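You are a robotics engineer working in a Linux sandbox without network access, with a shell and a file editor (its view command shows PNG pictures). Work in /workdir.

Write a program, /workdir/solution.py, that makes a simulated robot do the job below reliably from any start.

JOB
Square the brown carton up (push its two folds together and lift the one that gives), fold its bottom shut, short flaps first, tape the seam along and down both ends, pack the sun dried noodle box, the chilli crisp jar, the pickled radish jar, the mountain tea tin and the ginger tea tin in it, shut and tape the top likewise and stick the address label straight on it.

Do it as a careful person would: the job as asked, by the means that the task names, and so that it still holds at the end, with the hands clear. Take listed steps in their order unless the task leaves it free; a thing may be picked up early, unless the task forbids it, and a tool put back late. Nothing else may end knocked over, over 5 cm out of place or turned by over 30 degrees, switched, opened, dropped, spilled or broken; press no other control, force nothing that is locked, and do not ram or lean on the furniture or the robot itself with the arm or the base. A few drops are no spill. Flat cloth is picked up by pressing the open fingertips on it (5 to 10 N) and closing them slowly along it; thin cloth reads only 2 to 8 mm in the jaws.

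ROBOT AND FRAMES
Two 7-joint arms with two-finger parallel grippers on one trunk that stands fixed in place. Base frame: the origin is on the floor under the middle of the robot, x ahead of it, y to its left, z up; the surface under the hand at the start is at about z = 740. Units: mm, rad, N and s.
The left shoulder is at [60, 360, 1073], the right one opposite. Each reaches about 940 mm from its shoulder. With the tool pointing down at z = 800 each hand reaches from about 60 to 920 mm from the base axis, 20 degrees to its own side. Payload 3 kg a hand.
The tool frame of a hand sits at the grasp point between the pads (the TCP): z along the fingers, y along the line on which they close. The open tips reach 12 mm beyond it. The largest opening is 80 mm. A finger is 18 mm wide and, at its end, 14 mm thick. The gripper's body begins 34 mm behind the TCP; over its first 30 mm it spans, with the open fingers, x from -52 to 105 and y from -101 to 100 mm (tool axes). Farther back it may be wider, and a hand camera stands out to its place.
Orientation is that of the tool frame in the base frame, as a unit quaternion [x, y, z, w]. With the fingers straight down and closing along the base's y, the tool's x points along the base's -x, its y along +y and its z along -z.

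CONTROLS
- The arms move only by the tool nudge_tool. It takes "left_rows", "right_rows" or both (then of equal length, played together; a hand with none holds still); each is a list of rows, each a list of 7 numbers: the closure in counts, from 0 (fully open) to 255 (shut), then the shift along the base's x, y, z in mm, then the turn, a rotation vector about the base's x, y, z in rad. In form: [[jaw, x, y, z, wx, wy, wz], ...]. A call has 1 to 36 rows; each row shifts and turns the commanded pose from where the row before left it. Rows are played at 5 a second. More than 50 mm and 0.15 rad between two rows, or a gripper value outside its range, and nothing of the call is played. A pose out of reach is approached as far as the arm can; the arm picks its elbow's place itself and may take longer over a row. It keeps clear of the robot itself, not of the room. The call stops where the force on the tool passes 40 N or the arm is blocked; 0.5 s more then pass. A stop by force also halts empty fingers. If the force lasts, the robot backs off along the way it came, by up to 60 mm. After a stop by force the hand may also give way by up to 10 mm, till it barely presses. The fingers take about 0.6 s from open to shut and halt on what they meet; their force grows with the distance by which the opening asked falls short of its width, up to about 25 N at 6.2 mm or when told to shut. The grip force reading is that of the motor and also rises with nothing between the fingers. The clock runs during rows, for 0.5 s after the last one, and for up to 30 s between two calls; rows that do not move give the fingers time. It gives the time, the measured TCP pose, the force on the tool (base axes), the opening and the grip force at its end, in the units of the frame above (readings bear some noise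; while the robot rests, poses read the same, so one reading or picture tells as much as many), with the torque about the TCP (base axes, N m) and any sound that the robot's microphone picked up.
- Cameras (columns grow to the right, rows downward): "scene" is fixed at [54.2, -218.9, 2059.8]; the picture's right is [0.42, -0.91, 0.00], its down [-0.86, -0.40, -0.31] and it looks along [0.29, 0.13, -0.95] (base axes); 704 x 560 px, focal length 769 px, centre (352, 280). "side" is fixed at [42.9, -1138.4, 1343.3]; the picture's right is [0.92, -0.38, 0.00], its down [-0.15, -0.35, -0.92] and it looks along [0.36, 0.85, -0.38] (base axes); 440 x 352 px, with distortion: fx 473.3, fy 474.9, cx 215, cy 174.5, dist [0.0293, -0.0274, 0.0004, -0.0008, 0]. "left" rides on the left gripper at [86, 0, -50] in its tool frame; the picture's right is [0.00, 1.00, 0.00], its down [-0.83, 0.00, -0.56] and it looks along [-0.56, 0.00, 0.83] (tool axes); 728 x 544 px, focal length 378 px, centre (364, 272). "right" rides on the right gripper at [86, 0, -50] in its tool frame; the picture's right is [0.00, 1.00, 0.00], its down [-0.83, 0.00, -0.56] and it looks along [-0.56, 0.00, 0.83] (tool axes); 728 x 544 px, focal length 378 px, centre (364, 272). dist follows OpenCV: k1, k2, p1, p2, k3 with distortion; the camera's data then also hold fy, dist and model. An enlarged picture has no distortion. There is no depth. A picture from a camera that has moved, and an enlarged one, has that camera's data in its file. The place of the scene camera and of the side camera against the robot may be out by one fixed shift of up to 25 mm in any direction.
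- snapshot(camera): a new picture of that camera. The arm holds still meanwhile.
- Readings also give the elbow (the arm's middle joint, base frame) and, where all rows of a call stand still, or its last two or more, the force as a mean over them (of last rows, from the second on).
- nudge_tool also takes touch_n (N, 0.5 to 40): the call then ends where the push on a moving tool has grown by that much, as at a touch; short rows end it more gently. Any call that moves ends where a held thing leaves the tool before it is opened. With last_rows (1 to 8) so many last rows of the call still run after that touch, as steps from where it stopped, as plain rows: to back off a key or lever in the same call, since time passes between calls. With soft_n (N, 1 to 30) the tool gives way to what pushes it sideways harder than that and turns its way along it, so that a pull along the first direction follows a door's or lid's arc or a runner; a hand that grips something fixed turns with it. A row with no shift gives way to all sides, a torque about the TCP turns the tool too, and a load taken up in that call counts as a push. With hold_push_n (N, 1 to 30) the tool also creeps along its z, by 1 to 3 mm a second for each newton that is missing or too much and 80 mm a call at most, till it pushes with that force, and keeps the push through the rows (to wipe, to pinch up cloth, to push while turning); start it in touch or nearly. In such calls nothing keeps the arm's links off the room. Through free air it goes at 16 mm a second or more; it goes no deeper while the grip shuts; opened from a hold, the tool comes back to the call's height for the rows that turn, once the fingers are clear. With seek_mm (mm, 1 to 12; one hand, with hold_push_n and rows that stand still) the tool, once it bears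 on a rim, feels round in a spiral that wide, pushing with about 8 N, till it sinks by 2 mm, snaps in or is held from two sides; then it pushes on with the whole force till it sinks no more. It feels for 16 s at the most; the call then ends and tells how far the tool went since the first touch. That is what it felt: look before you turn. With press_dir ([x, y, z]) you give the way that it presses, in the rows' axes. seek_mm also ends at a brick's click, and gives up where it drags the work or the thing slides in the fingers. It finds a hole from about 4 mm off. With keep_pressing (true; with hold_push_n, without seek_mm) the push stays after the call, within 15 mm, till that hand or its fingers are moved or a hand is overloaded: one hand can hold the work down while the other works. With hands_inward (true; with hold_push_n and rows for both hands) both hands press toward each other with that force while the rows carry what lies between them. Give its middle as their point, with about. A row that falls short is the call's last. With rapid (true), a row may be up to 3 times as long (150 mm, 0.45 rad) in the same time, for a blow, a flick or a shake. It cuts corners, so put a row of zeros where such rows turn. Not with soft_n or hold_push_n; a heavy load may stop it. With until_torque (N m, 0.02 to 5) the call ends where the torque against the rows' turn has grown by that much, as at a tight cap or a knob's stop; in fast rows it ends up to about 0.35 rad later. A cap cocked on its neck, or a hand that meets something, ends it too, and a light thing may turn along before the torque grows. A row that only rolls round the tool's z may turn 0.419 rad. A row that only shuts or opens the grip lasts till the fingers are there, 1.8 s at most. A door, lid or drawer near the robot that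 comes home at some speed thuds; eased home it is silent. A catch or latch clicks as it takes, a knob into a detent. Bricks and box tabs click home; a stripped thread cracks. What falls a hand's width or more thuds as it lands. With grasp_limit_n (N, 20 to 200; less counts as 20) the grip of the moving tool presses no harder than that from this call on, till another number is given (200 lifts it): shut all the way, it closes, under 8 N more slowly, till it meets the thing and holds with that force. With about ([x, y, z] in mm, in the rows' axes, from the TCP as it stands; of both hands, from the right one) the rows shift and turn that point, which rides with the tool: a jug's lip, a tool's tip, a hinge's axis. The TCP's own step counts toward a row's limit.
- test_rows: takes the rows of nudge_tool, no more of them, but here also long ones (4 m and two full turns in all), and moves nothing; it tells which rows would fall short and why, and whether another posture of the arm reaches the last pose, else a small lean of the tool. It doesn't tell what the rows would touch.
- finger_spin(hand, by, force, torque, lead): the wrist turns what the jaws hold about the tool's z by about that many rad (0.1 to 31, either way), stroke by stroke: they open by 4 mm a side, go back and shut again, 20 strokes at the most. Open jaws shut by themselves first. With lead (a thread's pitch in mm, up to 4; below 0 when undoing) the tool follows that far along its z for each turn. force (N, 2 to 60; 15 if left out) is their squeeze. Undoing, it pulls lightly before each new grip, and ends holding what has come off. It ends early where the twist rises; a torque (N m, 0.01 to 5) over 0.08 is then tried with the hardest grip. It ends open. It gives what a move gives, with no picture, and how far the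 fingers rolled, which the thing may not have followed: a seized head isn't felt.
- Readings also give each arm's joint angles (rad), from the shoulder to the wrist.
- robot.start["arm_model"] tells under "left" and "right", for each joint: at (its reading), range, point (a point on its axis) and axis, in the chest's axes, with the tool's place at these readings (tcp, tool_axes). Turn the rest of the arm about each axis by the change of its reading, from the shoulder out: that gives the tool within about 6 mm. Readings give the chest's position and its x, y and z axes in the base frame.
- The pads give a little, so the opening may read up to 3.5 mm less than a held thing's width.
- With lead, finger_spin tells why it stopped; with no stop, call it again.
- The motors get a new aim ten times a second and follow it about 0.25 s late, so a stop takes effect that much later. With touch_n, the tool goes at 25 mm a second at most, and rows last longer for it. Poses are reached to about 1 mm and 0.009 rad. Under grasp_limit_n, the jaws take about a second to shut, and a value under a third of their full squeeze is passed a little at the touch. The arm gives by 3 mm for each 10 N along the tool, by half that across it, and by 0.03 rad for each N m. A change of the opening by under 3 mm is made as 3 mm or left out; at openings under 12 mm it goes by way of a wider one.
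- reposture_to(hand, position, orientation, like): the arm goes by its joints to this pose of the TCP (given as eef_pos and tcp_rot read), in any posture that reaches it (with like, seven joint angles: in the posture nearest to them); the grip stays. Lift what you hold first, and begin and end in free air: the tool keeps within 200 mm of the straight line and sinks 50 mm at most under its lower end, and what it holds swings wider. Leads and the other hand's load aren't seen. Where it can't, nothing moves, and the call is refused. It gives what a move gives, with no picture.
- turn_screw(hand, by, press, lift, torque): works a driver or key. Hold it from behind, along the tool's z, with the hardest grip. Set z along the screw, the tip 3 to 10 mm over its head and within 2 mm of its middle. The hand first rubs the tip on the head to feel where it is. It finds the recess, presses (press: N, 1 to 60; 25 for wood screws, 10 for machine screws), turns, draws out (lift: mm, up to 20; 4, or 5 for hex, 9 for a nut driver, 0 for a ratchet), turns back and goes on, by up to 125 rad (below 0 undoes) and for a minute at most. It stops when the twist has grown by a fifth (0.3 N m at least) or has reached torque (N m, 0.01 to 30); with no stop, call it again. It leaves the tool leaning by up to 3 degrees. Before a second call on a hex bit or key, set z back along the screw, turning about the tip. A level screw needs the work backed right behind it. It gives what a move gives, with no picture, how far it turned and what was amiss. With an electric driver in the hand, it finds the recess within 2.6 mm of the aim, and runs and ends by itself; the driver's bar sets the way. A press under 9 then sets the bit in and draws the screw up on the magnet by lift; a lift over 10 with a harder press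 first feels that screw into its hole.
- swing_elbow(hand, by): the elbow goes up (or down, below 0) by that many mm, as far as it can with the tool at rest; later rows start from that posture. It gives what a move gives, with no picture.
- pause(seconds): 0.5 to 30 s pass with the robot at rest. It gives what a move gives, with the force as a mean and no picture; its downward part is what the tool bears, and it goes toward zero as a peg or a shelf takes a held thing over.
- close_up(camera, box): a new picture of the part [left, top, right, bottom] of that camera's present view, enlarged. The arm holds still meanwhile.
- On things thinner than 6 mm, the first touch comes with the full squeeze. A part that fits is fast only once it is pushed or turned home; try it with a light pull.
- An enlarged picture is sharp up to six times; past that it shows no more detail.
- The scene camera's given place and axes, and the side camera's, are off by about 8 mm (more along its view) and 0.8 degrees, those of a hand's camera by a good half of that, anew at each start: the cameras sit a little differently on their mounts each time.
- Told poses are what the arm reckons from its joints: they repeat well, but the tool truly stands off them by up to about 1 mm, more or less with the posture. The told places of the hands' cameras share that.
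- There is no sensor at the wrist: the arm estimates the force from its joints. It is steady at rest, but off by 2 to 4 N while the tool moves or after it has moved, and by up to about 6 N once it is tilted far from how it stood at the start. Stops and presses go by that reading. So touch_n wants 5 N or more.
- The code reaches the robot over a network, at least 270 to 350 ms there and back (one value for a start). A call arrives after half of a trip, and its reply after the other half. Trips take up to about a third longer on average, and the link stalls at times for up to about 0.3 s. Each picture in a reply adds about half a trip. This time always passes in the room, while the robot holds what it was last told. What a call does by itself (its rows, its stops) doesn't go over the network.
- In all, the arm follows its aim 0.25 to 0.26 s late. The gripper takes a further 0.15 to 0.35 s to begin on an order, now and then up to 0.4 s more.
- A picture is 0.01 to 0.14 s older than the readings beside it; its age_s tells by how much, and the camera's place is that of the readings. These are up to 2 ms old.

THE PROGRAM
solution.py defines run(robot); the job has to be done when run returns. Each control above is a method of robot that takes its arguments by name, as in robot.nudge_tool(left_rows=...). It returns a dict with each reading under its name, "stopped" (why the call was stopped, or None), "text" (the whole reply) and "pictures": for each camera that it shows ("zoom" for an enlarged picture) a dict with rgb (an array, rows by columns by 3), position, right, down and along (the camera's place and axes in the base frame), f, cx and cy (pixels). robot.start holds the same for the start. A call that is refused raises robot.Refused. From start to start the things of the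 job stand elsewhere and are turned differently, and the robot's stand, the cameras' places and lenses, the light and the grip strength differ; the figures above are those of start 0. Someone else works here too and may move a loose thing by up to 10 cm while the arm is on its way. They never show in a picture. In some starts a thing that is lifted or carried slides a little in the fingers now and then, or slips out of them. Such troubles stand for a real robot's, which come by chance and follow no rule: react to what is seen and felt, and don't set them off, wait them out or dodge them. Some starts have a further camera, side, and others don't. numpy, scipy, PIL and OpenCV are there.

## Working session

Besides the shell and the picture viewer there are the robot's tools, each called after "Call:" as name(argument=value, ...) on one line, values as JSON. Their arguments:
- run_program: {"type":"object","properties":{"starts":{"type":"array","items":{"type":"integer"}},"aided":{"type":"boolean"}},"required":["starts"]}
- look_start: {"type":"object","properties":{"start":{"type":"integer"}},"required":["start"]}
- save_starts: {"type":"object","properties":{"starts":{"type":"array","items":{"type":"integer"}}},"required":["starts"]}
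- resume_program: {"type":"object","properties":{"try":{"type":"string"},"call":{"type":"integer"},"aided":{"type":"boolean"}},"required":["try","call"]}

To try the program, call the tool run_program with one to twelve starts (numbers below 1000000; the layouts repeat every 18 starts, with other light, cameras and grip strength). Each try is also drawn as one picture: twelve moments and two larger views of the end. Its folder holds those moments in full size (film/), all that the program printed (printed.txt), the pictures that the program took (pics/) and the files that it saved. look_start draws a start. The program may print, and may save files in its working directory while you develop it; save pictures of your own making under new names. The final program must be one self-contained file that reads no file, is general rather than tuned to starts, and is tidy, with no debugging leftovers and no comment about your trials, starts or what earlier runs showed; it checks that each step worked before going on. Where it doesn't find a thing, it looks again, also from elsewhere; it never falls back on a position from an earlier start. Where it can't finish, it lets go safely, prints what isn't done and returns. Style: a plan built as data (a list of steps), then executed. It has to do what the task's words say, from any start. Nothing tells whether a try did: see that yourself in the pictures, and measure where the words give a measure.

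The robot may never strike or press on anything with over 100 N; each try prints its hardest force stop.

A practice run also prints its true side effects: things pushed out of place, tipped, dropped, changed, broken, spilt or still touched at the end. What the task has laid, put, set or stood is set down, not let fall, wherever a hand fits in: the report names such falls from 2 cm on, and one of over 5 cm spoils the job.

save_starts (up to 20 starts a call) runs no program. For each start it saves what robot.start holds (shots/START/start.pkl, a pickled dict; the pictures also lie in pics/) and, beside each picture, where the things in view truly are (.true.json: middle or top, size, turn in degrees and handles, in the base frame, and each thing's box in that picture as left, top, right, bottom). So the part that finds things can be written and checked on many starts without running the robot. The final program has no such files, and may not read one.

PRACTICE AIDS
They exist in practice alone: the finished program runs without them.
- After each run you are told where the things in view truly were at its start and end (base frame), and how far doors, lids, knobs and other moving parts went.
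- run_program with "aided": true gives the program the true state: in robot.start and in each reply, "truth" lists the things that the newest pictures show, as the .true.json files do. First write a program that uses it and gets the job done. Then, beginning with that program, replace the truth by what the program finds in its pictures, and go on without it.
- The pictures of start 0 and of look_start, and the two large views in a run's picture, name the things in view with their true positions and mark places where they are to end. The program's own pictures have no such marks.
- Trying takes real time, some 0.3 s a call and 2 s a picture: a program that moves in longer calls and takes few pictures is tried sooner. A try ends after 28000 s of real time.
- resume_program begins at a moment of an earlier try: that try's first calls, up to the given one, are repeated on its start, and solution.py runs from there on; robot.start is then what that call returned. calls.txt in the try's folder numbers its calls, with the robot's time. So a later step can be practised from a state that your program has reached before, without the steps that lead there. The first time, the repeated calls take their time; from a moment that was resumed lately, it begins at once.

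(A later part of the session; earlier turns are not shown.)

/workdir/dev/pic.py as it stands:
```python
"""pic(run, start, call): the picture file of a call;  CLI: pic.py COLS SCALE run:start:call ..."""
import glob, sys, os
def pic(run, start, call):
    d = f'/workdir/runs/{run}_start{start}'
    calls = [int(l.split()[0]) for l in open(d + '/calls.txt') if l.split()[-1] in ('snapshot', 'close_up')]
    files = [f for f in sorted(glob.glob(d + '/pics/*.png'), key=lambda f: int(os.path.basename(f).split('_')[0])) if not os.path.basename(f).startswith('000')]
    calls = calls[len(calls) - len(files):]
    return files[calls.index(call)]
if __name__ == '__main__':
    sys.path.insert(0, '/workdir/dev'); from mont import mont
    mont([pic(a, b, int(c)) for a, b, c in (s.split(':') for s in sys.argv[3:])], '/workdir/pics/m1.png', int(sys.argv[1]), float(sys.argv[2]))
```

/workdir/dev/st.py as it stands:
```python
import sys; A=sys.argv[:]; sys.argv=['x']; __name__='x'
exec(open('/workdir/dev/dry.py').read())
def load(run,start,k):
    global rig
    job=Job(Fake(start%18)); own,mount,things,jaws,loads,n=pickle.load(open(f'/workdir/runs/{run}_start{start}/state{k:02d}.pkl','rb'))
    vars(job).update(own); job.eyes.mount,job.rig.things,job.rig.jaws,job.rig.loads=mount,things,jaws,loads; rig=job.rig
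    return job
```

```bash
cd /workdir; cat src/g_job.py
```

```text
# ---------------------------------------------------------------- what is known about the work

BODIES = {name: [(shift(z=KINDS[name].size[2]), KINDS[name].size['jar' in name:])] for name in GOODS}
BODIES.update({
    'gun': [(shift(z=29), (50, 29)), (shift(-125, -27.3, 29), (65, 13, 17)), (shift(75, -45, 29), (40, 28, 29))],
    'label': [(shift(33, 0, 37.5), (60, 60, 37.5)), (shift(z=74), (50, 31, 1))],
    'leaflet': [(shift(48, 0, 133) @ turn(Y, 20), (5, 210, 141))],
    'flat': [(shift(z=7), (118, 169, 7))]})
STRAIGHT = (0, 0, 0, 0)             # angles of the left, right, far and near flaps


def bodies(name, pose):
    return [(pose @ offset, half) for offset, half in BODIES[name]]


def is_standing(carton):
    return carton[2, 2] > 0.5


def carton_boxes(carton, flaps):
    if not is_standing(carton):
        return [(carton, (74, 104, 119))]
    height = carton[2, 3] - TABLE
    return [(carton @ shift(z=-height) @ offset, half) for offset, half in standing_boxes(height, *flaps)]


def filling(boxes):
    return np.vstack([cloud(box) for box in boxes])


def lying_at(pose):
    return stand(*pose[:2, 3], yaw_of(pose), TABLE + 74) @ turn(Y, -90)


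def look_pose(target, bearing, elevation, range_):
    """The tool pose from which the hand's camera looks at the target."""
    c, s = cos_sin(elevation)
    camera = shift(*target) @ turn(Z, bearing) @ shift(-range_ * c, 0, range_ * s)
    return camera @ turn(Y, elevation - 56) @ DOWN @ shift(-86, 0, 50)


class Task(NamedTuple):
    """Something to be done on the carton."""
    variants: object                # gives the lists of moves that would do it, for a pose of the carton
    flaps: tuple = STRAIGHT         # the most room that the flaps take meanwhile
    touching: tuple = WORK
    loads: dict = {}


class Held(NamedTuple):
    hand: str
    name: str
    way_back: list


class Job:
    def __init__(self, robot):
        self.rig, self.eyes = Rig(robot), Eyes()
        self.at = {}                                # the poses of the things on the table
        self.table = self.half_width = None
        self.bench = None                           # where the flat is to be squared up
        self.carton, self.flaps = None, STRAIGHT
        self.bound = []                             # the pose that it is being brought to, if any
        self.seams = 0                              # how many of its seams are taped
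        self.homes = {}                             # for each seam, where the gun lay when it was taken
        self.skew = 0                               # of its walls, when it was last seen lying
        self.views = []                             # the last ones that showed it
        self.pinch = None                           # the hand that holds the label, and the side of its camera
        self.barred = []                            # poses of the carton at which the present step was out of reach
        self.held = None                            # a hand, the thing that it holds, and moves that put it back

    def note(self, name, pose):
        self.at[name], self.rig.things[name] = pose, bodies(name, pose)

    def forget(self, name):
        del self.at[name], self.rig.things[name]

    def note_carton(self, pose, flaps):
        self.carton, self.flaps, self.rig.things['carton'] = pose, tuple(flaps), carton_boxes(pose, flaps)

    @property
    def goods(self):
        return [name for name in GOODS if name in self.at]

    def on_table(self, points):
        return apply(np.linalg.inv(self.table), points)

    def inset(self, points):
        """How far the outermost of the points lies inside the table's near and side edges."""
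        x, y, _ = self.on_table(points).T
        return min(x.min(), self.half_width - np.abs(y).max())

    # ------------------------------------------------------------ looking

    def snap(self, hand):
        return View(hand, self.rig.robot.snapshot(camera=hand)['pictures'][hand])

    def look(self, hand, poses):
        """A view from the first of the poses that is easy to reach, as a list; empty if none can be reached."""
        if any(load and load[0] == hand for load in (self.pinch, self.held)):
            return []
        try:
            self.rig.perform([[go(hand, (pose, 80))] for pose in poses], ())
        except OutOfReach:
            return []
        return [self.snap(hand)]

    def look_round(self, target, bearing=50, range_=430):
        """A view of the target from each hand. Things that have been moved meanwhile are noted."""
        views = [view for hand in HANDS for view in self.look(hand, [
            look_pose(target, -SIDE[hand] * (bearing + aside), elevation, range_)
            for elevation in (56, 68) for aside in (0, -15, 15, -30, 30)])]
        for name in [name for name in GOODS + ('gun', 'label') if name in self.at]:
            self.track(views, name, 30)
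        return views

    def seek(self, views, name, frame, size):
        """Seeks a thing before the leaflet and apart from the things that are known."""
        def allowed(points):
            before = apply(np.linalg.inv(self.at['leaflet']), points)
            free = (before[..., 0] < -15) | (np.abs(before[..., 1]) > 225)
            for other in set(self.at) & {'gun', *GOODS} - {name}:
                apart = 200 if other == 'gun' and name in GOODS[1:] else 42
                free &= np.linalg.norm(points[..., :2] - self.at[other][:2, 3], axis=-1) > apart
            return free
        return find(self.eyes, views, name, frame, size, allowed)

    def track(self, views, name, least=0):
        """Notes where the thing is now, if that is at least so far from its last place. False if it isn't seen."""
        sight = self.seek(views, name, self.at[name], 2 * [140 + 1.3 * np.abs(KINDS[name].parts[0][:, :2]).max()])
        moved = distance(sight.pose, self.at[name])
        seen = sight.support > (0.3 if moved < 20 else 0.6)
        if seen and moved >= least:
            self.note(name, sight.pose)
        return seen

    def see(self, name):
        """Looks at a thing from both hands, and from elsewhere till they show it."""
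        views = []
        for bearing in (50, 20, 80):
            views += self.look_round(self.at[name][:3, 3], bearing, 430 if name in ('flat', 'gun') else 330)
            if self.track(views[-2:], name) or self.track(views, name):
                return self.at[name]
        raise Trouble('the %s is not to be seen' % name)

    def fit_carton(self, views, pose, flaps):
        if is_standing(pose):
            shape, further, doubt = standing_parts(pose[2, 3] - TABLE), flaps, [5] * 4
        else:
            shape, further, doubt = lying_parts(self.seams > 0), [0], [30]
        return find_carton(self.eyes, views, shape, np.r_[pose[:2, 3], yaw_of(pose), further], np.r_[30, 30, 15, doubt])

    def see_carton(self, flaps, poses=None):
        """Notes how the carton stands or lies, which should be like one of the poses, and how its flaps lean."""
        views, poses = [], poses or [self.carton]
        self.rig.things['carton'] += [box for pose in poses for box in carton_boxes(pose, flaps)]
        for bearing, range_ in ((50, 430), (25, 480), (75, 480)):
            views += self.look_round(vec(*np.mean(poses, axis=0)[:2, 3], TABLE + 90), bearing, range_)
            sight, pose = max(((self.fit_carton(views, pose, flaps), pose) for pose in poses), key=lambda fit: fit[0].support)
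            if sight.support > 0.5:
                self.views, self.bound = views, []
                if is_standing(pose):
                    return self.note_carton(stand(*sight.values[:3], pose[2, 3]), sight.values[3:])
                self.skew = sight.values[3]
                return self.note_carton(lying_at(sight.pose), STRAIGHT)
        raise Trouble('the carton is not to be seen as it should be')

    def bring(self, moves, goal, flaps=STRAIGHT):
        """Plays moves that bring the carton to the goal, and looks where they left it."""
        try:
            self.rig.play(moves)
        except Trouble as trouble:
            self.bound = [] if isinstance(trouble, OutOfReach) else [goal]
            raise
        self.note_carton(goal, flaps)
        self.see_carton(flaps)

    def approach(self, name, plan, options, touching=WORK):
        """Hovers over a thing till a look confirms its place. Gives the best option and the rest of its moves."""
        for _ in range(4):
            planned = self.at[name]
            index, moves = self.rig.prepare([plan(planned, *option) for option in options], touching + (name,))
            self.rig.play(moves[:2])
            if not self.track([self.snap(*moves[0].ways)], name):
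                self.see(name)
            elif distance(planned, self.at[name]) < 10:
                return options[index], plan(self.at[name], *options[index])[2:]
        raise Trouble('the %s is not to be seen' % name)

    # ------------------------------------------------------------ choosing places for the carton

    def ease(self, tasks, carton, floor, enough):
        """The score of the hardest of the tasks with the carton at that pose."""
        things, loads = dict(self.rig.things), self.rig.loads
        score = enough
        if any(distance(pose, carton) < 20 for pose in self.barred):
            return -1
        for task in tasks:
            self.rig.things['carton'], self.rig.loads = carton_boxes(carton, task.flaps), task.loads
            score = min(score, (gap(self.rig.boxes(task.touching + WORK), filling(self.rig.things['carton'])) - 2) / 40)
            if score > floor:
                score = min(score, self.rig.choose(task.variants(carton), task.touching, floor, score)[0])
            if score <= floor:
                break
        self.rig.things, self.rig.loads = things, loads
        return score

    def station(self, tasks, near, later=()):
        """A pose on the table, not far from the given one, at which the tasks are easy, if possible the later ones too."""
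        poses = [stand(x, y, yaw, near[2, 3]) for x in range(380, 800, 20) for y in range(-360, 60, 25)
                 for yaw in np.arange(-52.5, 50, 7.5)]
        poses = [pose for pose in poses if self.inset(apply(pose, [(-72, 0, 0), (0, 104, 0), (0, -104, 0)])) > 8]
        poses.sort(key=lambda pose: distance(pose, near))
        for wanted, candidates, floor in [([*later, *tasks], poses[:200], 0.13)] * bool(later) + [(tasks, poses[::2], 0)]:
            best = floor, None
            for count, pose in enumerate(candidates):
                if best[1] is not None and best[0] >= 0.24 - 0.0006 * count:
                    break
                score = self.ease(wanted, pose, best[0], 0.24)
                best = (score, pose) if score > best[0] else best
            if best[1] is not None:
                return best[1]
        raise OutOfReach('there is no place for the carton where the arms can work on it')

    def stage(self, tasks, near, least=0, harder=()):
        """Brings the standing carton to where the tasks are easy, unless they score over `least` where it is."""
        for limit in (least, least / 2, 0):
            if self.ease(tasks, self.carton, limit, 0.15) > limit:
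                return
            if max(self.flaps) > -25:
                continue
            carried = Task(lambda goal: carries(self.carton, goal), self.flaps)
            goal = self.station(tasks + [carried], stand(*near, self.carton[2, 3]), harder)
            self.bring(self.rig.prepare(carried.variants(goal))[1], goal, self.flaps)

    def do(self, task):
        try:
            self.rig.perform(task.variants(self.carton), task.touching)
        except OutOfReach:
            self.barred.append(self.carton)
            raise

    # ------------------------------------------------------------ letting go

    def put_back(self):
        self.rig.perform([self.held.way_back], tuple(self.rig.things))
        self.held, self.rig.loads = None, {}

    def withdraw(self):
        """Takes the hands off the work, whatever they were doing."""
        rig = self.rig
        if self.held:
            hand, name, way_back = self.held
            rig.nudge(go(hand, rig.aim[hand], wait=1))
            if rig.jaws[hand] or rig.width(hand) < 15:
                self.note(name, shift(*(rig.aim[hand] - strokes(way_back)[hand][0])[:2, 3]) @ self.at[name])
                self.held, rig.loads = None, {}
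        for hand in HANDS:
            here = rig.aim[hand]
            if not (self.held and hand == self.held.hand) and rig.jaws[hand] == 0 and rig.width(hand) > 1:
                rig.nudge(go(hand, (here, rig.width(hand) + 10), squeeze=FIRM))
                rig.nudge(go(hand, here @ shift(z=-40), step=10, slack=40))
        for hand in HANDS[::-1] * 2:
            try:
                rig.park(hand)
            except Trouble:
                continue
        if self.held:
            self.put_back()

    def review(self):
        """Looks what a failed step has done to the carton."""
        if self.carton is not None:
            self.see_carton(self.flaps, [self.carton] + self.bound)
```

```bash
cd /workdir; cat src/a_core.py src/b_arm.py src/c_rig.py
```

```text
"""Sets up a flat carton, packs it, tapes it and labels it with two arms. Units: mm, N, degrees."""
import math
from itertools import takewhile
from typing import NamedTuple

import cv2
import numpy as np
from scipy.spatial.transform import Rotation

X, Y, Z = np.eye(3)
HANDS = ('left', 'right')
OTHER = {'left': 'right', 'right': 'left'}
SIDE = {'left': 1, 'right': -1}
TABLE = 740.0
HIGH = 1090.0                       # height at which the hands travel


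class Trouble(Exception):
    """A step did not work."""


class OutOfReach(Trouble):
    """The arms have no way to do something, and did not try."""


# ---------------------------------------------------------------- geometry

def vec(*values):
    return np.array(values, float)


def unit(v):
    return np.asarray(v, float) / np.linalg.norm(v)


def cos_sin(angle):
    return math.cos(math.radians(angle)), math.sin(math.radians(angle))


def shift(x=0.0, y=0.0, z=0.0):
    T = np.eye(4)
    T[:3, 3] = x, y, z
    return T


def turn(axis, angle):
    T = np.eye(4)
    T[:3, :3] = Rotation.from_rotvec(unit(axis) * math.radians(angle)).as_matrix()
    return T


def stand(x, y, yaw, z=TABLE):
    return shift(x, y, z) @ turn(Z, yaw)


def axes(z, x):
    """The orientation whose z axis is z and whose x axis is nearest to x."""
    z = unit(z)
    x = unit(x - z * np.dot(x, z))
    T = np.eye(4)
    T[:3, :3] = np.column_stack([x, np.cross(z, x), z])
    return T


def touch(place, orientation, part=(0, 0, 0)):
    """The tool pose that brings the tool's point `part` to `place`."""
    return shift(*place) @ orientation @ shift(*-vec(*part))


def apply(T, points):
    return np.asarray(points, float) @ T[..., :3, :3].swapaxes(-1, -2) + (T[:3, 3] if T.ndim == 2 else T[..., None, :3, 3])


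def yaw_of(T):
    return math.degrees(math.atan2(-T[0, 1], T[1, 1]))


def wrap(angle, period=360):
    return (angle + period / 2) % period - period / 2


def raised(T, height=HIGH):
    return shift(z=max(0, height - T[2, 3])) @ T


def difference(a, b):
    return b[:3, 3] - a[:3, 3], Rotation.from_matrix(b[:3, :3] @ a[:3, :3].T).as_rotvec()


def distance(a, b):
    """How far apart two poses are, with 100 mm for each radian."""
    move, spin = difference(a, b)
    return np.linalg.norm(move) + 100 * np.linalg.norm(spin)


def blend(a, b, share):
    move, spin = difference(a, b)
    T = shift(*(a[:3, 3] + move * share))
    T[:3, :3] = Rotation.from_rotvec(spin * share).as_matrix() @ a[:3, :3]
    return T


def row_count(a, b, step, spin_step):
    move, spin = difference(a, b)
    return max(1, math.ceil(max(np.linalg.norm(move) / step, np.linalg.norm(spin) / spin_step) - 1e-6))


def filled(ways, step, spin_step):
    """Equally long lists of poses for each hand, with poses between them so that no step is longer than given."""
    out = {hand: [way[0]] for hand, way in ways.items()}
    for goals in list(zip(*ways.values()))[1:]:
        starts = [way[-1] for way in out.values()]
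        n = max(row_count(a, b, step, spin_step) for a, b in zip(starts, goals))
        for way, a, b in zip(out.values(), starts, goals):
            way += [blend(a, b, k / n) for k in range(1, n + 1)]
    return out


DOWN = axes(-Z, -X)                 # fingers down, closing along y, camera toward the robot


def box_distance(box, centres, radii=0):
    """Distances from spheres to a box, given as (pose, half sizes), or a drum, given as (pose, (radius, half height))."""
    local = apply(np.linalg.inv(box[0]), centres)
    if len(box[1]) == 2:
        local = np.stack([np.hypot(local[..., 0], local[..., 1]), local[..., 2]], -1)
    outside = np.abs(local) - box[1]
    return np.linalg.norm(np.maximum(outside, 0), axis=-1) + np.minimum(outside.max(-1), 0) - radii


def cloud(box):
    """Spheres (rows of centre and radius) that stand in for a box or a drum."""
    pose, half = box
    if len(half) == 2:
        return np.array([[*apply(pose, (0, 0, z)), half[0]] for z in (-half[1] / 2, half[1] / 2)])
    grid = np.stack(np.meshgrid(*[np.linspace(-h, h, int(h / 12) + 2) for h in half]), -1).reshape(-1, 3)
    return np.c_[apply(pose, grid), np.zeros(len(grid))]


def gap(boxes, spheres):
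    return min([box_distance(box, spheres[:, :3], spheres[:, 3]).min() for box in boxes], default=np.inf)


# ---------------------------------------------------------------- the arms' kinematics and outline

def beads(a, b, radius, count):
    return [np.r_[vec(*a) + (vec(*b) - vec(*a)) * t, radius] for t in np.linspace(0, 1, count)]


HAND_BODY = np.array(beads((0, -80, -54), (0, 80, -54), 21, 9) + beads((0, -76, -78), (0, 76, -78), 25, 7)
                     + beads((-38, 0, -55), (-38, 0, -68), 17, 2) + beads((96, 0, -57), (104, 0, -61), 20, 2)
                     + beads((0, 0, -219), (0, 0, -137), 45, 3) + [[58, 0, -125, 28]])
LINK_BEADS = 21                     # the first spheres of an outline belong to the links, the rest to the hand


def fingers(opening):
    return [bead for side in (-1, 1) for bead in beads((0, side * (opening / 2 + 6), 4), (0, side * (opening / 2 + 12), -26), 9, 3)]


class Arm:
    """Works on whole batches of joint vectors."""

    def __init__(self, model, chest):
        self.zero, self.limits = np.array(model['at']), np.array(model['range'])
        self.axis = np.array([unit(a) for a in model['axis']])
        self.shoulder = np.add(model['point'][0], chest)
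        self.link = np.diff(np.vstack([model['point'], model['tcp']]), axis=0)
        self.tool = Rotation.from_matrix(np.array(model['tool_axes']).T).as_matrix()
        self.cross = np.array([np.cross(np.eye(3), a) for a in self.axis])
        self.cross2 = self.cross @ self.cross

    def forward(self, q):
        """Gives the tool's place and orientation and each joint's place and axis."""
        angle = (q - self.zero)[..., None, None]
        joint = np.eye(3) + np.sin(angle) * self.cross + (1 - np.cos(angle)) * self.cross2
        R, places, directions = np.eye(3), [np.broadcast_to(self.shoulder, q.shape[:-1] + (3,))], []
        for i in range(7):
            R = R @ joint[..., i, :, :]
            directions.append(R @ self.axis[i])
            places.append(places[-1] + R @ self.link[i])
        return places[-1], R @ self.tool, np.stack(places[:-1], -2), np.stack(directions, -2)

    def solve(self, q, pose, rounds):
        middle, half = self.limits.mean(1), np.ptp(self.limits, axis=1) / 2
        for k in range(rounds + 1):
            p, R, places, directions = self.forward(q)
            error = np.concatenate([(pose[..., :3, 3] - p) / 300,
                                    Rotation.from_matrix(pose[..., :3, :3] @ R.swapaxes(1, 2)).as_rotvec()], -1)
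            if k == rounds:
                return q, 300 * np.linalg.norm(error, axis=1)
            J = np.concatenate([np.cross(directions, p[:, None] - places) / 300, directions], -1)
            W = np.clip(1.02 - ((q - middle) / half) ** 6, 0.02, 1)[..., None] * J
            dq = (W @ np.linalg.solve(J.swapaxes(1, 2) @ W + 1e-4 * np.eye(6), error[..., None]))[..., 0]
            q = np.clip(q + dq * np.minimum(1, 0.4 / (np.abs(dq).max(1, keepdims=True) + 1e-9)), *self.limits.T)

    def follow(self, q, poses):
        """Joint paths along the poses from each of q, and how far (rad) they stay from limits and singular postures."""
        path, margin = [], np.inf
        for k in range(poses.shape[-3]):
            before = q
            q, error = self.solve(q, poses[..., k, :, :], 3 if k else 25)
            free = np.minimum(q - self.limits[:, 0], self.limits[:, 1] - q).min(-1)
            free = np.minimum(free, np.minimum(np.abs(q[:, 5]) + 0.1, q[:, 3] - 0.5))
            if k:
                free = np.minimum(free, 0.9 - np.abs(q - before).max(-1))
            margin = np.minimum(margin, free - np.maximum(error - 0.5, 0) / 10)
            path.append(q)
        return np.stack(path, 1), margin

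    def outline(self, q, load):
        """Spheres (centres, radii) round the links, the hand and what it holds."""
        p, R, places, directions = self.forward(q)
        elbow, wrist, a4, a5, a6 = places[..., 3, :], places[..., 4, :], *np.moveaxis(directions[..., 3:6, :], -2, 0)
        fore = a5 * np.sign((a5 * (wrist - elbow)).sum(-1, keepdims=True))
        links = [(places[..., 0, :], places[..., 2, :], 62, 5), (elbow - 45 * a4, elbow + 45 * a4, 60, 3),
                 (wrist - 354 * fore, wrist - 234 * fore, 57, 3),
                 (wrist - 194 * fore + 45 * a6, wrist - 64 * fore + 82 * a6, 40, 4),
                 (wrist - 5 * a6, wrist + 82 * a6, 48, 3), (wrist, p - 207 * R[..., 2], 46, 3)]
        hand = np.vstack([HAND_BODY, *load])
        centres = np.stack([a + (b - a) * t for a, b, _, n in links for t in np.linspace(0, 1, n)], -2)
        centres = np.concatenate([centres, p[..., None, :] + hand[:, :3] @ R.swapaxes(-1, -2)], -2)
        return centres, np.r_[[r for _, _, r, n in links for _ in range(n)], hand[:, 3]]

    def seeds(self, count):
        low, high = vec(-1, -0.5, -0.8, 1.2, -2.4, 0.6, -3.0), vec(1, 0.8, 0.8, 2.6, 2.4, 2.2, 1.6)
        return np.random.default_rng(0).uniform(low, high, (count, 7))


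def arm_room(a, b):
    """A score for the room between two outlines. The hands may come nearer to each other than the links."""
    gaps = np.linalg.norm(a[0][..., :, None, :] - b[0][..., None, :, :], axis=-1) - a[1][:, None] - b[1]
    hands = gaps[..., LINK_BEADS:, LINK_BEADS:].min((-1, -2))
    links = np.minimum(gaps[..., :LINK_BEADS, :].min((-1, -2)), gaps[..., :LINK_BEADS].min((-1, -2)))
    return np.minimum(hands / 40, links / 150)


# ---------------------------------------------------------------- moving

GENTLE, FIRM = 20, 200                # limits of the grip


class Move(NamedTuple):
    ways: dict                      # for one or both hands, equally long lists of poses or of (pose, opening)
    step: float = 45                # the longest row
    width: tuple = None             # the openings between which the jaws must then hold something
    sound: str = None               # what must be heard during it
    unless: str = None              # it is left out if this was heard during the move before
    touch: float = None             # the force at which it ends early
    guard: float = None             # the force at which it has met something and fails
    push: float = None              # the force with which the fingers bear down during it
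    squeeze: float = None           # the hardest grip from here on
    stay: bool = False              # only the jaws move, wherever the move before has left the hand
    wait: float = 0                 # seconds to hold still afterwards
    slack: float = 0                # by how much the arm may fall short of its end
    joints: dict = {}               # the postures in which hands begin, if they have to travel here first


def go(hand, *points, **options):
    return Move({hand: points}, **options)


def both(place, *values, **options):
    """A move of both hands through place(hand, value) for each value."""
    return Move({hand: [place(hand, value) for value in values] for hand in HANDS}, **options)


def pose_of(point):
    return point[0] if isinstance(point, tuple) else point


def strokes(moves):
    """Equally long lists of the poses through which the moves lead each hand."""
    now = {hand: pose_of(way[0]) for move in moves[::-1] for hand, way in move.ways.items()}
    ways = {hand: [] for move in moves for hand in move.ways}
    for move in moves:
        count = len(next(iter(move.ways.values())))
        for k in range(count - 1, -1, -3)[::-1]:
            now.update({hand: pose_of(way[k]) for hand, way in move.ways.items()})
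            for hand in ways:
                ways[hand].append(now[hand])
    return {hand: [pose_of(next(m.ways[hand][0] for m in moves if hand in m.ways))] + way for hand, way in ways.items()}


def sweep(moves, loads={}):
    """Spheres that fill the room through which the moves lead the hands and what they hold."""
    tracks, bodies = {}, {}
    for move in moves:
        for hand, way in move.ways.items():
            for point in way:
                if isinstance(point, tuple) or hand not in bodies:
                    bodies[hand] = np.vstack([HAND_BODY, fingers(point[1] if isinstance(point, tuple) else 0),
                                              *loads.get(hand, ())])
                tracks.setdefault(hand, []).append(np.c_[apply(pose_of(point), bodies[hand][:, :3]), bodies[hand][:, 3]])
    return np.vstack([np.linspace(a, b, int(np.abs(b - a).max() / 15) + 2)[1:].reshape(-1, 4)
                      for track in tracks.values() for a, b in zip(track[:1] + track, track)])


PARKED = {hand: shift(310, 550 * SIDE[hand], HIGH + 80) @ DOWN for hand in HANDS}
PARKED_JOINTS = vec(0, -0.9, 0, 2.7, 0, 1.4, 0)
SHOULDER_ROOM = 160                 # the robot lets no arm come nearer to the other one's shoulder
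GROUND = ('table', 'flat')
WORK = GROUND + ('carton',)


class Rig:
    """The robot, with the poses and openings that its hands were last told."""

    def __init__(self, robot):
        self.robot, self.now = robot, robot.start
        self.arms = {h: Arm(robot.start['arm_model'][h], robot.start['chest position']) for h in HANDS}
        self.aim = {h: self.pose(h) for h in HANDS}
        self.jaws = {h: 80 for h in HANDS}
        self.loads = {}                             # spheres round what a hand holds
        self.heard = ''                             # during the last move
        self.things = {'table': [(shift(z=TABLE - 500), (3000, 3000, 510))],       # boxes that the arms avoid
                       'trunk': [(shift(-360), (200, 150, 3000))]
                       + [(shift(50, 360 * SIDE[h], 640), (85, 85, 300)) for h in HANDS]}

    def pose(self, hand):
        T = shift(*self.now[hand + '_eef_pos'])
        T[:3, :3] = Rotation.from_quat(self.now[hand + '_tcp_rot']).as_matrix()
        return T

    def joints(self, hand):
        return np.array(self.now[hand + '_joint angles'])

    def force(self, hand):
        return np.array(self.now[hand + '_force'])

    def width(self, hand):
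        return self.now[hand + '_grip_width']

    def outline(self, hand, joints=None):
        return self.arms[hand].outline(self.joints(hand) if joints is None else joints, self.loads.get(hand, ()))

    def boxes(self, without=()):
        return [box for name, boxes in self.things.items() if name not in without for box in boxes]

    def nudge(self, move):
        """Plays one move. False if it ended at a touch."""
        if move.unless and move.unless in self.heard:
            return True
        rows, aim = {h: [] for h in move.ways}, dict(self.aim)
        for points in zip(*move.ways.values()):
            goals = {}
            for hand, point in zip(rows, points):
                goals[hand], self.jaws[hand] = point if isinstance(point, tuple) else (point, self.jaws[hand])
                if move.push:
                    goals[hand] = shift(z=aim[hand][2, 3] - goals[hand][2, 3]) @ goals[hand]
                if move.stay:
                    goals[hand] = aim[hand]
            n = max(row_count(aim[h], goals[h], move.step, 0.14) for h in rows)
            for hand in rows:
                closure = round(255 * (1 - self.jaws[hand] / 80))
                rows[hand] += [[closure] + (np.concatenate(difference(aim[hand], goals[hand])) / n).tolist()] * n
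            aim.update(goals)
        forces = {'touch_n': move.touch or move.guard, 'hold_push_n': move.push, 'grasp_limit_n': move.squeeze}
        options = {name: force for name, force in forces.items() if force}
        self.heard, stop = '', None
        for first in range(0, max(map(len, rows.values())), 36):
            self.now = self.robot.nudge_tool(**{h + '_rows': rows[h][first:first + 36] for h in rows}, **options)
            self.heard += ''.join(line for line in self.now['text'].splitlines() if line.startswith('heard'))
            stop = self.now['stopped'] or next((why for why in ('out of reach', 'other arm') if why in self.now['text']), None)
            if stop:
                break
        self.aim = {h: self.pose(h) for h in HANDS} if stop or move.push else aim
        near = not self.now['stopped'] and all(distance(self.aim[h], aim[h]) < move.slack for h in rows)
        if stop and not near and not (move.touch and ('as much as was asked' in stop or 'passed its limit' in stop)):
            raise Trouble(stop)
        if move.width and not all(move.width[0] < self.width(h) < move.width[1] for h in rows):
            raise Trouble('the jaws do not hold what they should')
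        if move.sound and move.sound not in self.heard:
            raise Trouble('no %s was heard' % move.sound)
        for _ in range(math.ceil(move.wait / 30)):
            self.now = self.robot.pause(seconds=min(move.wait, 30))
        return not stop

    def rehearse(self, moves):
        """Asks the robot whether its arms can follow the moves from where they are."""
        ways = strokes([Move({hand: [self.aim[hand]] for hand in strokes(moves)})] + moves)
        while len(next(iter(ways.values()))) > 37:
            detours = [[distance(a, b) + distance(b, c) - distance(a, c) for a, b, c in zip(way, way[1:], way[2:])]
                       for way in ways.values()]
            for way in ways.values():
                del way[1 + np.argmin(np.sum(detours, axis=0))]
        verdict = self.robot.test_rows(**{hand + '_rows': [[0, *np.concatenate(difference(a, b)).tolist()]
                                                           for a, b in zip(way, way[1:])] for hand, way in ways.items()})['text']
        if 'fall short' in verdict:
            raise OutOfReach(verdict)

    def rise(self, hand):
        if self.aim[hand][2, 3] < HIGH - 60:
            self.nudge(go(hand, raised(self.aim[hand])))

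    def route(self, hand, goal, other):
        """A way through free air to these joint angles, past the other arm's outline: (score, joint angles on it)."""
        arm, here = self.arms[hand], self.joints(hand)
        for spread, count in ((0, 1), (0.35, 60), (0.7, 200)):
            via = (here + goal) / 2 + np.random.default_rng(0).normal(0, spread, (count, 7))
            via = np.clip(via, *(arm.limits + [0.15, -0.15]).T)
            paths = np.concatenate([np.linspace(here, via, 9, axis=1)[:, 1:], np.linspace(via, goal, 9, axis=1)[:, 1:]], 1)
            room = np.minimum(self.room(hand, paths[:, :-1], True), arm_room(self.outline(hand, paths[:, :-1]), other).min(1))
            score = np.minimum(room, 0.6) - 0.02 * np.abs(np.diff(paths, axis=1)).sum((1, 2)) + 0.02 * np.abs(goal - here).sum()
            if score.max() > 0.45:
                break
        return score.max(), paths[np.argmax(score)]

    def travel(self, hand, pose, goal):
        """Goes to the pose, which the joint angles `goal` reach, in hops that keep the arm on a clear route."""
        score, path = self.route(hand, goal, self.outline(OTHER[hand]))
        if score < 0:
            raise OutOfReach('no clear way for the %s arm' % hand)
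        for k, joints in enumerate(path):
            last = k == len(path) - 1
            corner = k == 7 and not np.allclose(2 * joints, path[6] + path[8])
            if last or corner or np.abs(path[k + 1] - self.joints(hand)).max() > 0.9:
                place, R = (pose[:3, 3], pose[:3, :3]) if last else self.arms[hand].forward(joints)[:2]
                try:
                    self.now = self.robot.reposture_to(hand=hand, position=place.tolist(), like=joints.tolist(),
                                                       orientation=Rotation.from_matrix(R).as_quat().tolist())
                except self.robot.Refused as refusal:
                    if last:
                        raise OutOfReach(str(refusal))
                self.aim[hand] = self.pose(hand)
                if self.now['stopped']:
                    raise Trouble(self.now['stopped'])

    def park(self, hand):
        self.rise(hand)
        if np.linalg.norm(difference(self.aim[hand], PARKED[hand])[0]) > 10:
            self.travel(hand, PARKED[hand], self.arms[hand].solve(PARKED_JOINTS[None], PARKED[hand], 20)[0][0])

    def room(self, hand, paths, carried=False):
        """A score for the room that joint paths leave between the things and the links, or the whole arm."""
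        centres, radii = self.outline(hand, paths)
        count = None if carried else LINK_BEADS
        shoulder = shift(*self.arms[OTHER[hand]].shoulder), (SHOULDER_ROOM, SHOULDER_ROOM)
        gaps = np.min([box_distance(box, centres[..., :count, :], radii[:count]).min(1) for box in self.boxes() + [shoulder]], axis=0)
        return (gaps / np.where(np.arange(gaps.shape[1]) < LINK_BEADS, 100, 80)).min(1)

    def postures(self, hand, stroke):
        """The best few distinct joint paths along the stroke, and their scores: over 0 is feasible, 0.6 is easy."""
        arm = self.arms[hand]
        paths, margin = arm.follow(np.vstack([self.joints(hand), arm.seeds(39)]), np.array(stroke))
        twist = 0.03 * np.abs(paths[..., [0, 2]]).max(1).sum(1) + 0.015 * np.abs(paths[..., 4]).max(1)
        good = np.argsort(-margin)[:max(1, (margin > 0).sum())]
        paths, score = paths[good], np.minimum(margin[good], 0.6)
        score = np.minimum(score, self.room(hand, paths)) + 0.05 - twist[good]
        keep = []
        for i in np.argsort(-score):
            if len(keep) < 6 and all(np.abs(paths[i, 0] - paths[k, 0]).max() > 0.3 for k in keep):
                keep.append(i)
        return paths[keep], score[keep]

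    def rate(self, moves, touching=WORK, floor=-np.inf):
        """The score of the moves and the joint angles to begin them with. Gives up on scores under `floor`."""
        clear, options = (gap(self.boxes(touching), sweep(moves, self.loads)) - 2) / 40, {}
        if clear <= floor:
            return clear, None
        for hand, stroke in filled(strokes(moves), 70, 0.3).items():
            paths, scores = options[hand] = self.postures(hand, stroke)
            if scores[0] <= floor:
                return scores[0], None
        if len(options) == 1:
            return min(clear, scores.max()), {hand: paths[np.argmax(scores), 0]}
        first = list(takewhile(lambda move: list(move.ways) == list(moves[0].ways)[:1], moves))
        alone = len(*filled(strokes(first), 70, 0.3).values()) - 1 if first else 0
        (left, left_scores), (right, right_scores) = options['left'], options['right']
        room = arm_room(self.outline('left', left[:, None, alone::2]), self.outline('right', right[None, :, alone::2]))
        room, scores = room.min(-1), np.minimum.outer(left_scores, right_scores)
        score = np.minimum(scores, room)
        i, k = np.unravel_index(np.argmax(score + 0.05 * (room + np.add.outer(left_scores, right_scores))), score.shape)
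        return min(clear, score[i, k]), {'left': left[i, 0], 'right': right[k, 0]}

    def choose(self, variants, touching=WORK, floor=-np.inf, enough=0.35):
        """Of several lists of moves, the best one: (score, index, joint angles)."""
        best = floor, None, None
        for index, moves in enumerate(variants):
            score, joints = self.rate(moves, touching, best[0])
            if score > best[0]:
                best = score, index, joints
            if best[0] >= enough:
                break
        return best

    def prepare(self, variants, touching=WORK):
        """The best variant's index and moves. The first move of each hand tells the posture to travel into."""
        _, index, joints = self.choose(variants, touching, 0)
        if index is None:
            raise OutOfReach('the arms cannot reach their work')
        return index, [move._replace(joints={h: joints.pop(h) for h in move.ways if h in joints}) for move in variants[index]]

    def play(self, moves):
        waiting = {hand for move in moves for hand in move.joints}
        for k, move in enumerate(moves):
            for hand, joints in move.joints.items():
                other = OTHER[hand]
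                self.rise(hand)
                if other in waiting or all(other not in m.ways for m in moves):
                    self.park(other)
                self.travel(hand, pose_of(move.ways[hand][0]), joints)
                waiting.remove(hand)
                if not waiting and len(moves) > k + 2:
                    self.rehearse(moves[k:])
            self.nudge(move)

    def perform(self, variants, touching=WORK):
        self.play(self.prepare(variants, touching)[1])
```

```bash
cd /workdir; cat dev/upto.py dev/dry.py dev/ends.py; grep -n "== 2[12]" runs/121_start139/log.txt; awk '/== 22/,/== 23/' runs/121_start139/log.txt | head -90
```

```text
"""upto(n, k): the dry job of layout n before step k, cached"""
exec(open('/workdir/dev/st.py').read())
import os
def upto(n, k, fresh=False):
    global rig
    job = world(n); first = 1
    for j in range(k, 1, -1):
        f = f'/tmp/dry_{n}_{j}.pkl'
        if os.path.exists(f) and not fresh:
            own, job.rig.things = pickle.load(open(f, 'rb')); vars(job).update(own); first = j; break
    for j in range(first, k):
        text, step, *args = PLAN[j]; (_draw if step is draw_out_noodles else step)(job, *args)
        pickle.dump(({a: v for a, v in vars(job).items() if a not in ('rig', 'eyes', 'views', 'held')}, job.rig.things), open(f'/tmp/dry_{n}_{j+1}.pkl', 'wb'))
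    rig = job.rig; return job
def table(job, tasks, poses, names):
    print('pose', names)
    for p in poses:
        if job.inset(apply(p, [(-72, 0, 0), (0, 104, 0), (0, -104, 0)])) > 8:
            print('%4d %4d %4d ' % (*p[:2, 3], round(yaw_of(p))), ' '.join('%5.2f' % job.ease([t], p, -0.5, 0.3) for t in tasks), flush=True)
"""dry run of the plan with perfect execution"""
exec(open('/workdir/dev/layouts.py').read())
from multiprocessing import Pool
NAMES={'chilli':'chilli jar','radish':'radish jar','mountain':'mountain tin','ginger':'ginger tin','noodle':'noodle box','gun':'gun','label':'label','leaflet':'leaflet','flat':'flat'}
def world(n):
    job=Job(Fake(n)); P=true_poses(n); P['gun']=P['gun']@shift(5.2)
    job.table,job.half_width=pickle.load(open(f'/tmp/table{n}.pkl','rb'))
    if abs(wrap(yaw_of(P['label'])-yaw_of(job.table)))>90: P['label']=P['label']@turn(Z,180)
    for k,v in P.items(): job.note(NAMES[k],v)
    return job
LOG=[]
def _prepare(self, variants, touching=WORK, f=Rig.prepare):
    sc,i,_=self.choose(variants,touching,-9); LOG.append('%.2f'%sc)
    if sc<0.04 and i is not None:
        global rig; rig=self; why(variants[i],touching); sys.stdout.flush()
    return f(self,variants,touching)
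_mg=move_good
def move_good(job,name,*d):
    g=_mg(job,name,*d)
    if d[0][1]<TABLE+130: LOG.append("[%s %d,%d]"%(name[:3],*job.on_table(g[:3,3])[:2]))
    return g
Rig.prepare=_prepare; Rig.play=lambda s,m:None
Job.snap=lambda s,h:None; Job.track=lambda s,v,n,l=0:True; Job.see=lambda s,n:s.at[n]
Job.look_round=lambda s,*a:[]
def _fit(s,views,e,flaps):
    LOG.append('@%d,%d,%d'%(*e[:2,3],round(yaw_of(e)))); return Sight(np.r_[e[:2,3],yaw_of(e),flaps if is_standing(e) else [0]],1)
Job.fit_carton=_fit
Fake.snapshot=lambda s,camera:{'pictures':{camera:{'rgb':np.zeros((544,728,3))}}}
Rig.park=lambda s,h:None; Rig.nudge=lambda s,m:True
def packed(job,name,seen=set()):
    was=(id(job),name) in seen; seen.add((id(job),name)); KEEPJ.append(job); return was
KEEPJ=[]
def see_label(job): return job.carton@stand(35,0,-90,LID)
def _draw(job):
    g=drawn_out(job)
    if g is not None:
        LOG.append('%.2f'%job.rig.choose([drag(h,job.at[NOODLES]@t,g@t,60) for h in HANDS for t in [shift(z=52)@turn(Z,y)@DOWN for y in (90,-90)]],WORK+(NOODLES,))[0]); job.note(NOODLES,g)
def picture(n,job):
    im=base(n,False)
    for k,p in job.at.items():
        if 'jar' in k: cv2.circle(im,tuple(px(p[:3,3]).tolist()),10,(0,160,200),1)
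        if 'tin' in k: rect(im,p,23.5,23.5,(0,140,0))
        if 'noodle' in k: rect(im,p,58,22,(255,0,0))
        if 'flat' in k: rect(im,p,118,169,(30,90,160))
    return im
def dry(n,last=99):
    job=world(n); out=[]; im=None; was=['']
    for k,(text,step,*args) in enumerate(PLAN[1:last],1):
        LOG.clear(); t0=time.time()
        try: (_draw if step is draw_out_noodles else step)(job,*args)
        except Trouble as e: out.append('%s FAIL %s %s'%(step.__name__,LOG,e)); break
        if step is choose_bench: LOG.append(str((np.linalg.inv(job.table)@job.bench)[:2,3].round().tolist()+[round(yaw_of(job.bench)-yaw_of(job.table))]))
        if k==5: im=picture(n,job); rect(im,job.bench,118,169,(200,200,0))
        L=[l for l in LOG if (l[0]=='@' and l!=was[0] and not was.__setitem__(0,l)) or l[0]=='[' or (l[0] not in '@[' and float(l)<0.16)]
        if L or time.time()-t0>30: out.append('%d%s %s%s'%(k,step.__name__[:7],' '.join(L),' (%.0fs)'%(time.time()-t0) if time.time()-t0>30 else ''))
    print("%d: "%n+"|".join(out),flush=True)
    return '%d: '%n+'|'.join(out), picture(n,job) if im is None else im
if __name__=='__main__':
    last=int(sys.argv[1]); ns=[int(a) for a in sys.argv[2:]] or range(18)
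    with Pool(2) as p: R=p.starmap(dry,[(n,last) for n in ns],1)
    sheet([r[1] for r in R],'/workdir/pics/lay.png')
"""ends.py RUN START...: the two hand views after the bottom tape and the last two"""
import sys; sys.path.insert(0,'/workdir/dev')
from pic import pic
import cv2,numpy as np,re,os
run=sys.argv[1]; rows=[]
for s in sys.argv[2:]:
    d=f'/workdir/runs/{run}_start{s}'
    calls=[int(l.split()[0]) for l in open(d+'/calls.txt') if 'snapshot' in l]
    ims={c:cv2.imread(pic(run,s,c)) for c in calls}
    dark=[k for k,c in enumerate(calls) if (ims[c][:150].mean(2)<25).mean()>0.55]
    pick=calls[dark[0]+1:dark[0]+3]+calls[-2:]
    row=[]
    for c in pick:
        h,w=ims[c].shape[:2]; row.append(cv2.resize(ims[c][h//2-125:h//2+115,w//2-150:w//2+150],(350,280)))
    cv2.putText(row[0],s,(4,18),0,.6,(0,255,255),2); rows.append(np.hstack(row))
cv2.imwrite('/workdir/pics/m1.png',np.vstack(rows))
713:== 21 fold the long top flaps (call 759)
758:== 22 tape the top (call 806)
== 22 tape the top (call 806)
807 r [ 458 -447 1090] F[ 3 -1  1] w80 [-0.2 -0.6 -0.1  2.7  0.1  0.8 -0.5]
808 r [ 458 -447 1090] F[ 3 -2  1] w80
809 r [ 458 -448  918] F[ 1 -1  2] w80
811 r [ 463 -450  823] F[ 2 -1  1] w50
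812 r [ 463 -450  768] F[2 0 2] w50
813 r [ 463 -450  768] F[2 0 2] w22
814 r [ 463 -450  868] F[ 1 -1 -3] w22
816 r [ 463 -450 1089] F[ 2 -1 -2] w22
818 r [ 463 -451 1089] F[ 1 -1 -2] w22
820 r [ 310 -550 1170] F[ 4 -2 -2] w22 [-0.2 -0.9 -0.4  2.5 -0.3  1.5 -0.4]
821 l [ 414  476 1503] F[-2  1  0] w79 [-0.5 -0.6  0.2  1.7 -0.2  1.5 -0.7]
822 l [ 456  355 1631] F[-1 -1 -1] w79 [-0.8 -0.4  0.6  1.2 -0.2  1.6 -0.9]
823 l [ 490  -76 1442] F[-1  0  1] w79 [-1.2 -0.7  1.4  1.   0.2  1.6 -0.9]
824 l [ 406 -307 1089] F[-1  1  1] w79 [-1.6 -0.9  2.2  0.9  0.7  1.6 -0.9]
825 l [ 406 -307 1091] F[-1  1  0] w79
826 l [ 406 -307 1005] F[-1  1  0] w79
827 l [ 406 -307  925] F[-1  1  0] w79
828 l [ 406 -307  866] F[-1  0  7] w50
829 l [ 408 -301  859] F[-1 -1  6] w50
830 l [ 408 -301  856] F[-2  3  8] w49
831 r [ 365 -362 1492] F[ 1  0 -2] w22 [-0.  -0.7  0.   1.7 -0.1  1.7 -0.2]
832 r [ 270 -191 1625] F[ 2  0 -2] w22 [ 0.  -0.7  0.3  1.3  0.1  1.8 -0.1]
833 r [ 474  -83 1293] F[ 1 -4 -2] w22 [0.1 0.1 0.3 1.4 0.4 2.  0.6]
834 r [ 450  -26 1090] F[ 5 -5 -6] w22 [0.3 0.6 0.2 1.4 0.6 2.2 1. ]
836 r [ 450  -26 1090] F[ 5 -4 -6] w22
837 r [ 451  -26 1053] F[ 5 -6 -5] w22
838 r [456   7 936] F[ 5 -5 -4] w22
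839 r [452 -11 966] F[ 6  1 -4] w23 heard: rip, rip
840 r [ 447  -40 1021] F[ 2 -4 -6] w22
841 r [ 438 -105 1024] F[ 4 -2  8] w22 heard: rip
842 l [ 407 -301  887] F[0 2 0] w50
843 l [ 300 -265  895] F[-3  0  1] w50 stopped in row 6 (left hand): the arm was blocked (arm near the other arm); the commanded pose is now the measured one
could not tape the top: stopped in row 6 (left hand): the arm was blocked (arm near the other arm); the commanded pose is now the measured one
   at {'l': ([300.0, -265.0, 895.0], 49.7), 'r': ([437.0, -105.0, 1024.0], 22.1)}
844 SNAP 
845 r [ 438 -105 1024] F[ 3 -4 -6] w22
847 r [ 438 -106 1090] F[ 4 -5 -4] w22
848 r [ 388 -195 1480] F[ 2 -1 -2] w22 [ 0.  -0.4  0.2  1.5  0.2  1.9  0.1] heard: snap
849 r [ 270 -216 1603] F[ 1  0 -3] w22 [-0.  -0.7  0.3  1.4  0.   1.8 -0.2]
850 r [ 348 -511 1301] F[ 1 -2 -3] w22 [-0.1 -0.8 -0.2  2.2 -0.2  1.5 -0.3]
REFUSED reposture_to it found no way there; nothing moved
851 l [ 302 -265 1090] F[-1 -1  1] w50
852 l [ 506    8 1114] F[-2  0  0] w50 [-0.7 -0.4  1.4  2.1  0.1  0.9 -0.1]
853 l [ 492  311 1220] F[-1  1  0] w50 [-0.4 -0.6  0.6  2.3 -0.1  1.1 -0.2]
854 l [ 342  526 1196] F[-2  1  0] w50 [-0.2 -0.8 -0.2  2.5 -0.2  1.4 -0.3]
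855 l [ 310  550 1170] F[-2  0  0] w50 [-0.2 -0.8 -0.4  2.5 -0.3  1.5 -0.4]
856 r [ 310 -550 1170] F[ 2 -2 -2] w22 [-0.2 -0.9 -0.3  2.5 -0.3  1.5 -0.4]
857 r [ 463 -450 1090] F[ 1  1 -2] w22 [-0.2 -0.6 -0.1  2.6  0.1  0.8 -0.6]
859 r [ 463 -450 1090] F[ 1  0 -3] w22
860 r [ 462 -450  879] F[ 0 -1 -2] w22
861 r [ 463 -450  771] F[ 2 -2 -1] w22
862 r [ 463 -450  770] F[ 0 -1  0] w22
863 r [ 463 -450  769] F[ 1 -2  1] w50
864 r [ 463 -449  839] F[ 2 -1 -1] w50
865 r [ 464 -450 1089] F[ 2 -2  4] w50
866 r [ 310 -550 1170] F[ 2 -2  2] w50 [-0.2 -0.9 -0.4  2.5 -0.3  1.5 -0.4]
867 l [ 459  117 1174] F[-1  0  0] w50 [ 0.7 -0.3 -0.1  2.1 -0.1  1.3  0. ]
868 l [ 317 -120 1137] F[-2 -1  0] w50 [ 1.  -0.   0.   2.  -0.   1.2  0.2]
869 l [ 318 -120 1137] F[-1  0 -1] w80
871 l [ 416  438 1186] F[-1  1  0] w80 [ 0.1 -0.7 -0.3  2.4 -0.2  1.4 -0.2]
872 l [ 309  549 1170] F[-1  2  0] w80 [-0.2 -0.9 -0.4  2.5 -0.3  1.5 -0.4]
873 r [ 318 -357 1137] F[ 0 -2  2] w50 [ 0.  -1.  -0.   2.7 -0.   1.4 -0.9]
874 r [ 317 -356 1135] F[ 0 -2  2] w80
875 carton [ 416.7 -237.6   -9. ] -> [ 416.4 -238.2   -9.1  -88.3  -87.   -44.2  -86.1] s0.87 
876 r [ 463 -450 1090] F[ 1 -2  2] w80 [-0.2 -0.6 -0.1  2.6  0.1  0.8 -0.6]
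877 r [ 463 -450 1091] F[ 1 -2  1] w80
878 r [ 463 -450  919] F[ 1 -1  1] w80
880 r [ 466 -454  825] F[ 1 -2  0] w50
881 r [ 466 -454  768] F[ 1 -1  4] w50
882 r [ 466 -454  769] F[ 1 -1  4] w22
883 r [ 466 -454  868] F[ 1  0 -3] w22
885 r [ 466 -454 1090] F[ 2 -2 -2] w22
887 r [ 467 -454 1090] F[ 2 -2 -2] w22
889 r [ 310 -551 1170] F[ 3 -2 -3] w22 [-0.2 -0.8 -0.4  2.5 -0.3  1.5 -0.4]
890 l [ 413  476 1503] F[-1  0  1] w80 [-0.5 -0.6  0.2  1.7 -0.2  1.5 -0.7]
891 l [ 455  354 1631] F[-1  0  1] w80 [-0.8 -0.4  0.6  1.2 -0.2  1.6 -0.9]
892 l [ 489  -74 1444] F[-2 -1  0] w80 [-1.2 -0.7  1.4  1.   0.2  1.6 -0.9]
893 l [ 406 -307 1090] F[-2  0  0] w80 [-1.6 -0.9  2.2  0.9  0.6  1.6 -0.9]
894 l [ 405 -308 1090] F[-2  1  0] w80
895 l [ 405 -307 1004] F[-1  1  0] w80
896 l [ 405 -308  923] F[-2  1  0] w80
897 l [ 406 -308  862] F[-1  1 -1] w50
898 l [ 408 -302  855] F[-1  0  0] w50
899 l [ 408 -302  855] F[-2  2  6] w50
900 r [ 366 -362 1492] F[ 2 -1 -3] w22 [-0.  -0.7  0.   1.7 -0.1  1.7 -0.2]
901 r [ 271 -191 1623] F[ 3  1 -4] w22 [ 0.  -0.7  0.3  1.3  0.1  1.8 -0.1]
902 r [ 473  -84 1292] F[ 2 -3 -3] w22 [0.1 0.1 0.3 1.4 0.4 2.  0.6]
903 r [ 450  -27 1089] F[ 4 -6 -4] w22 [0.3 0.6 0.2 1.4 0.6 2.2 1. ]
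905 r [ 450  -27 1090] F[ 5 -5 -4] w22
```

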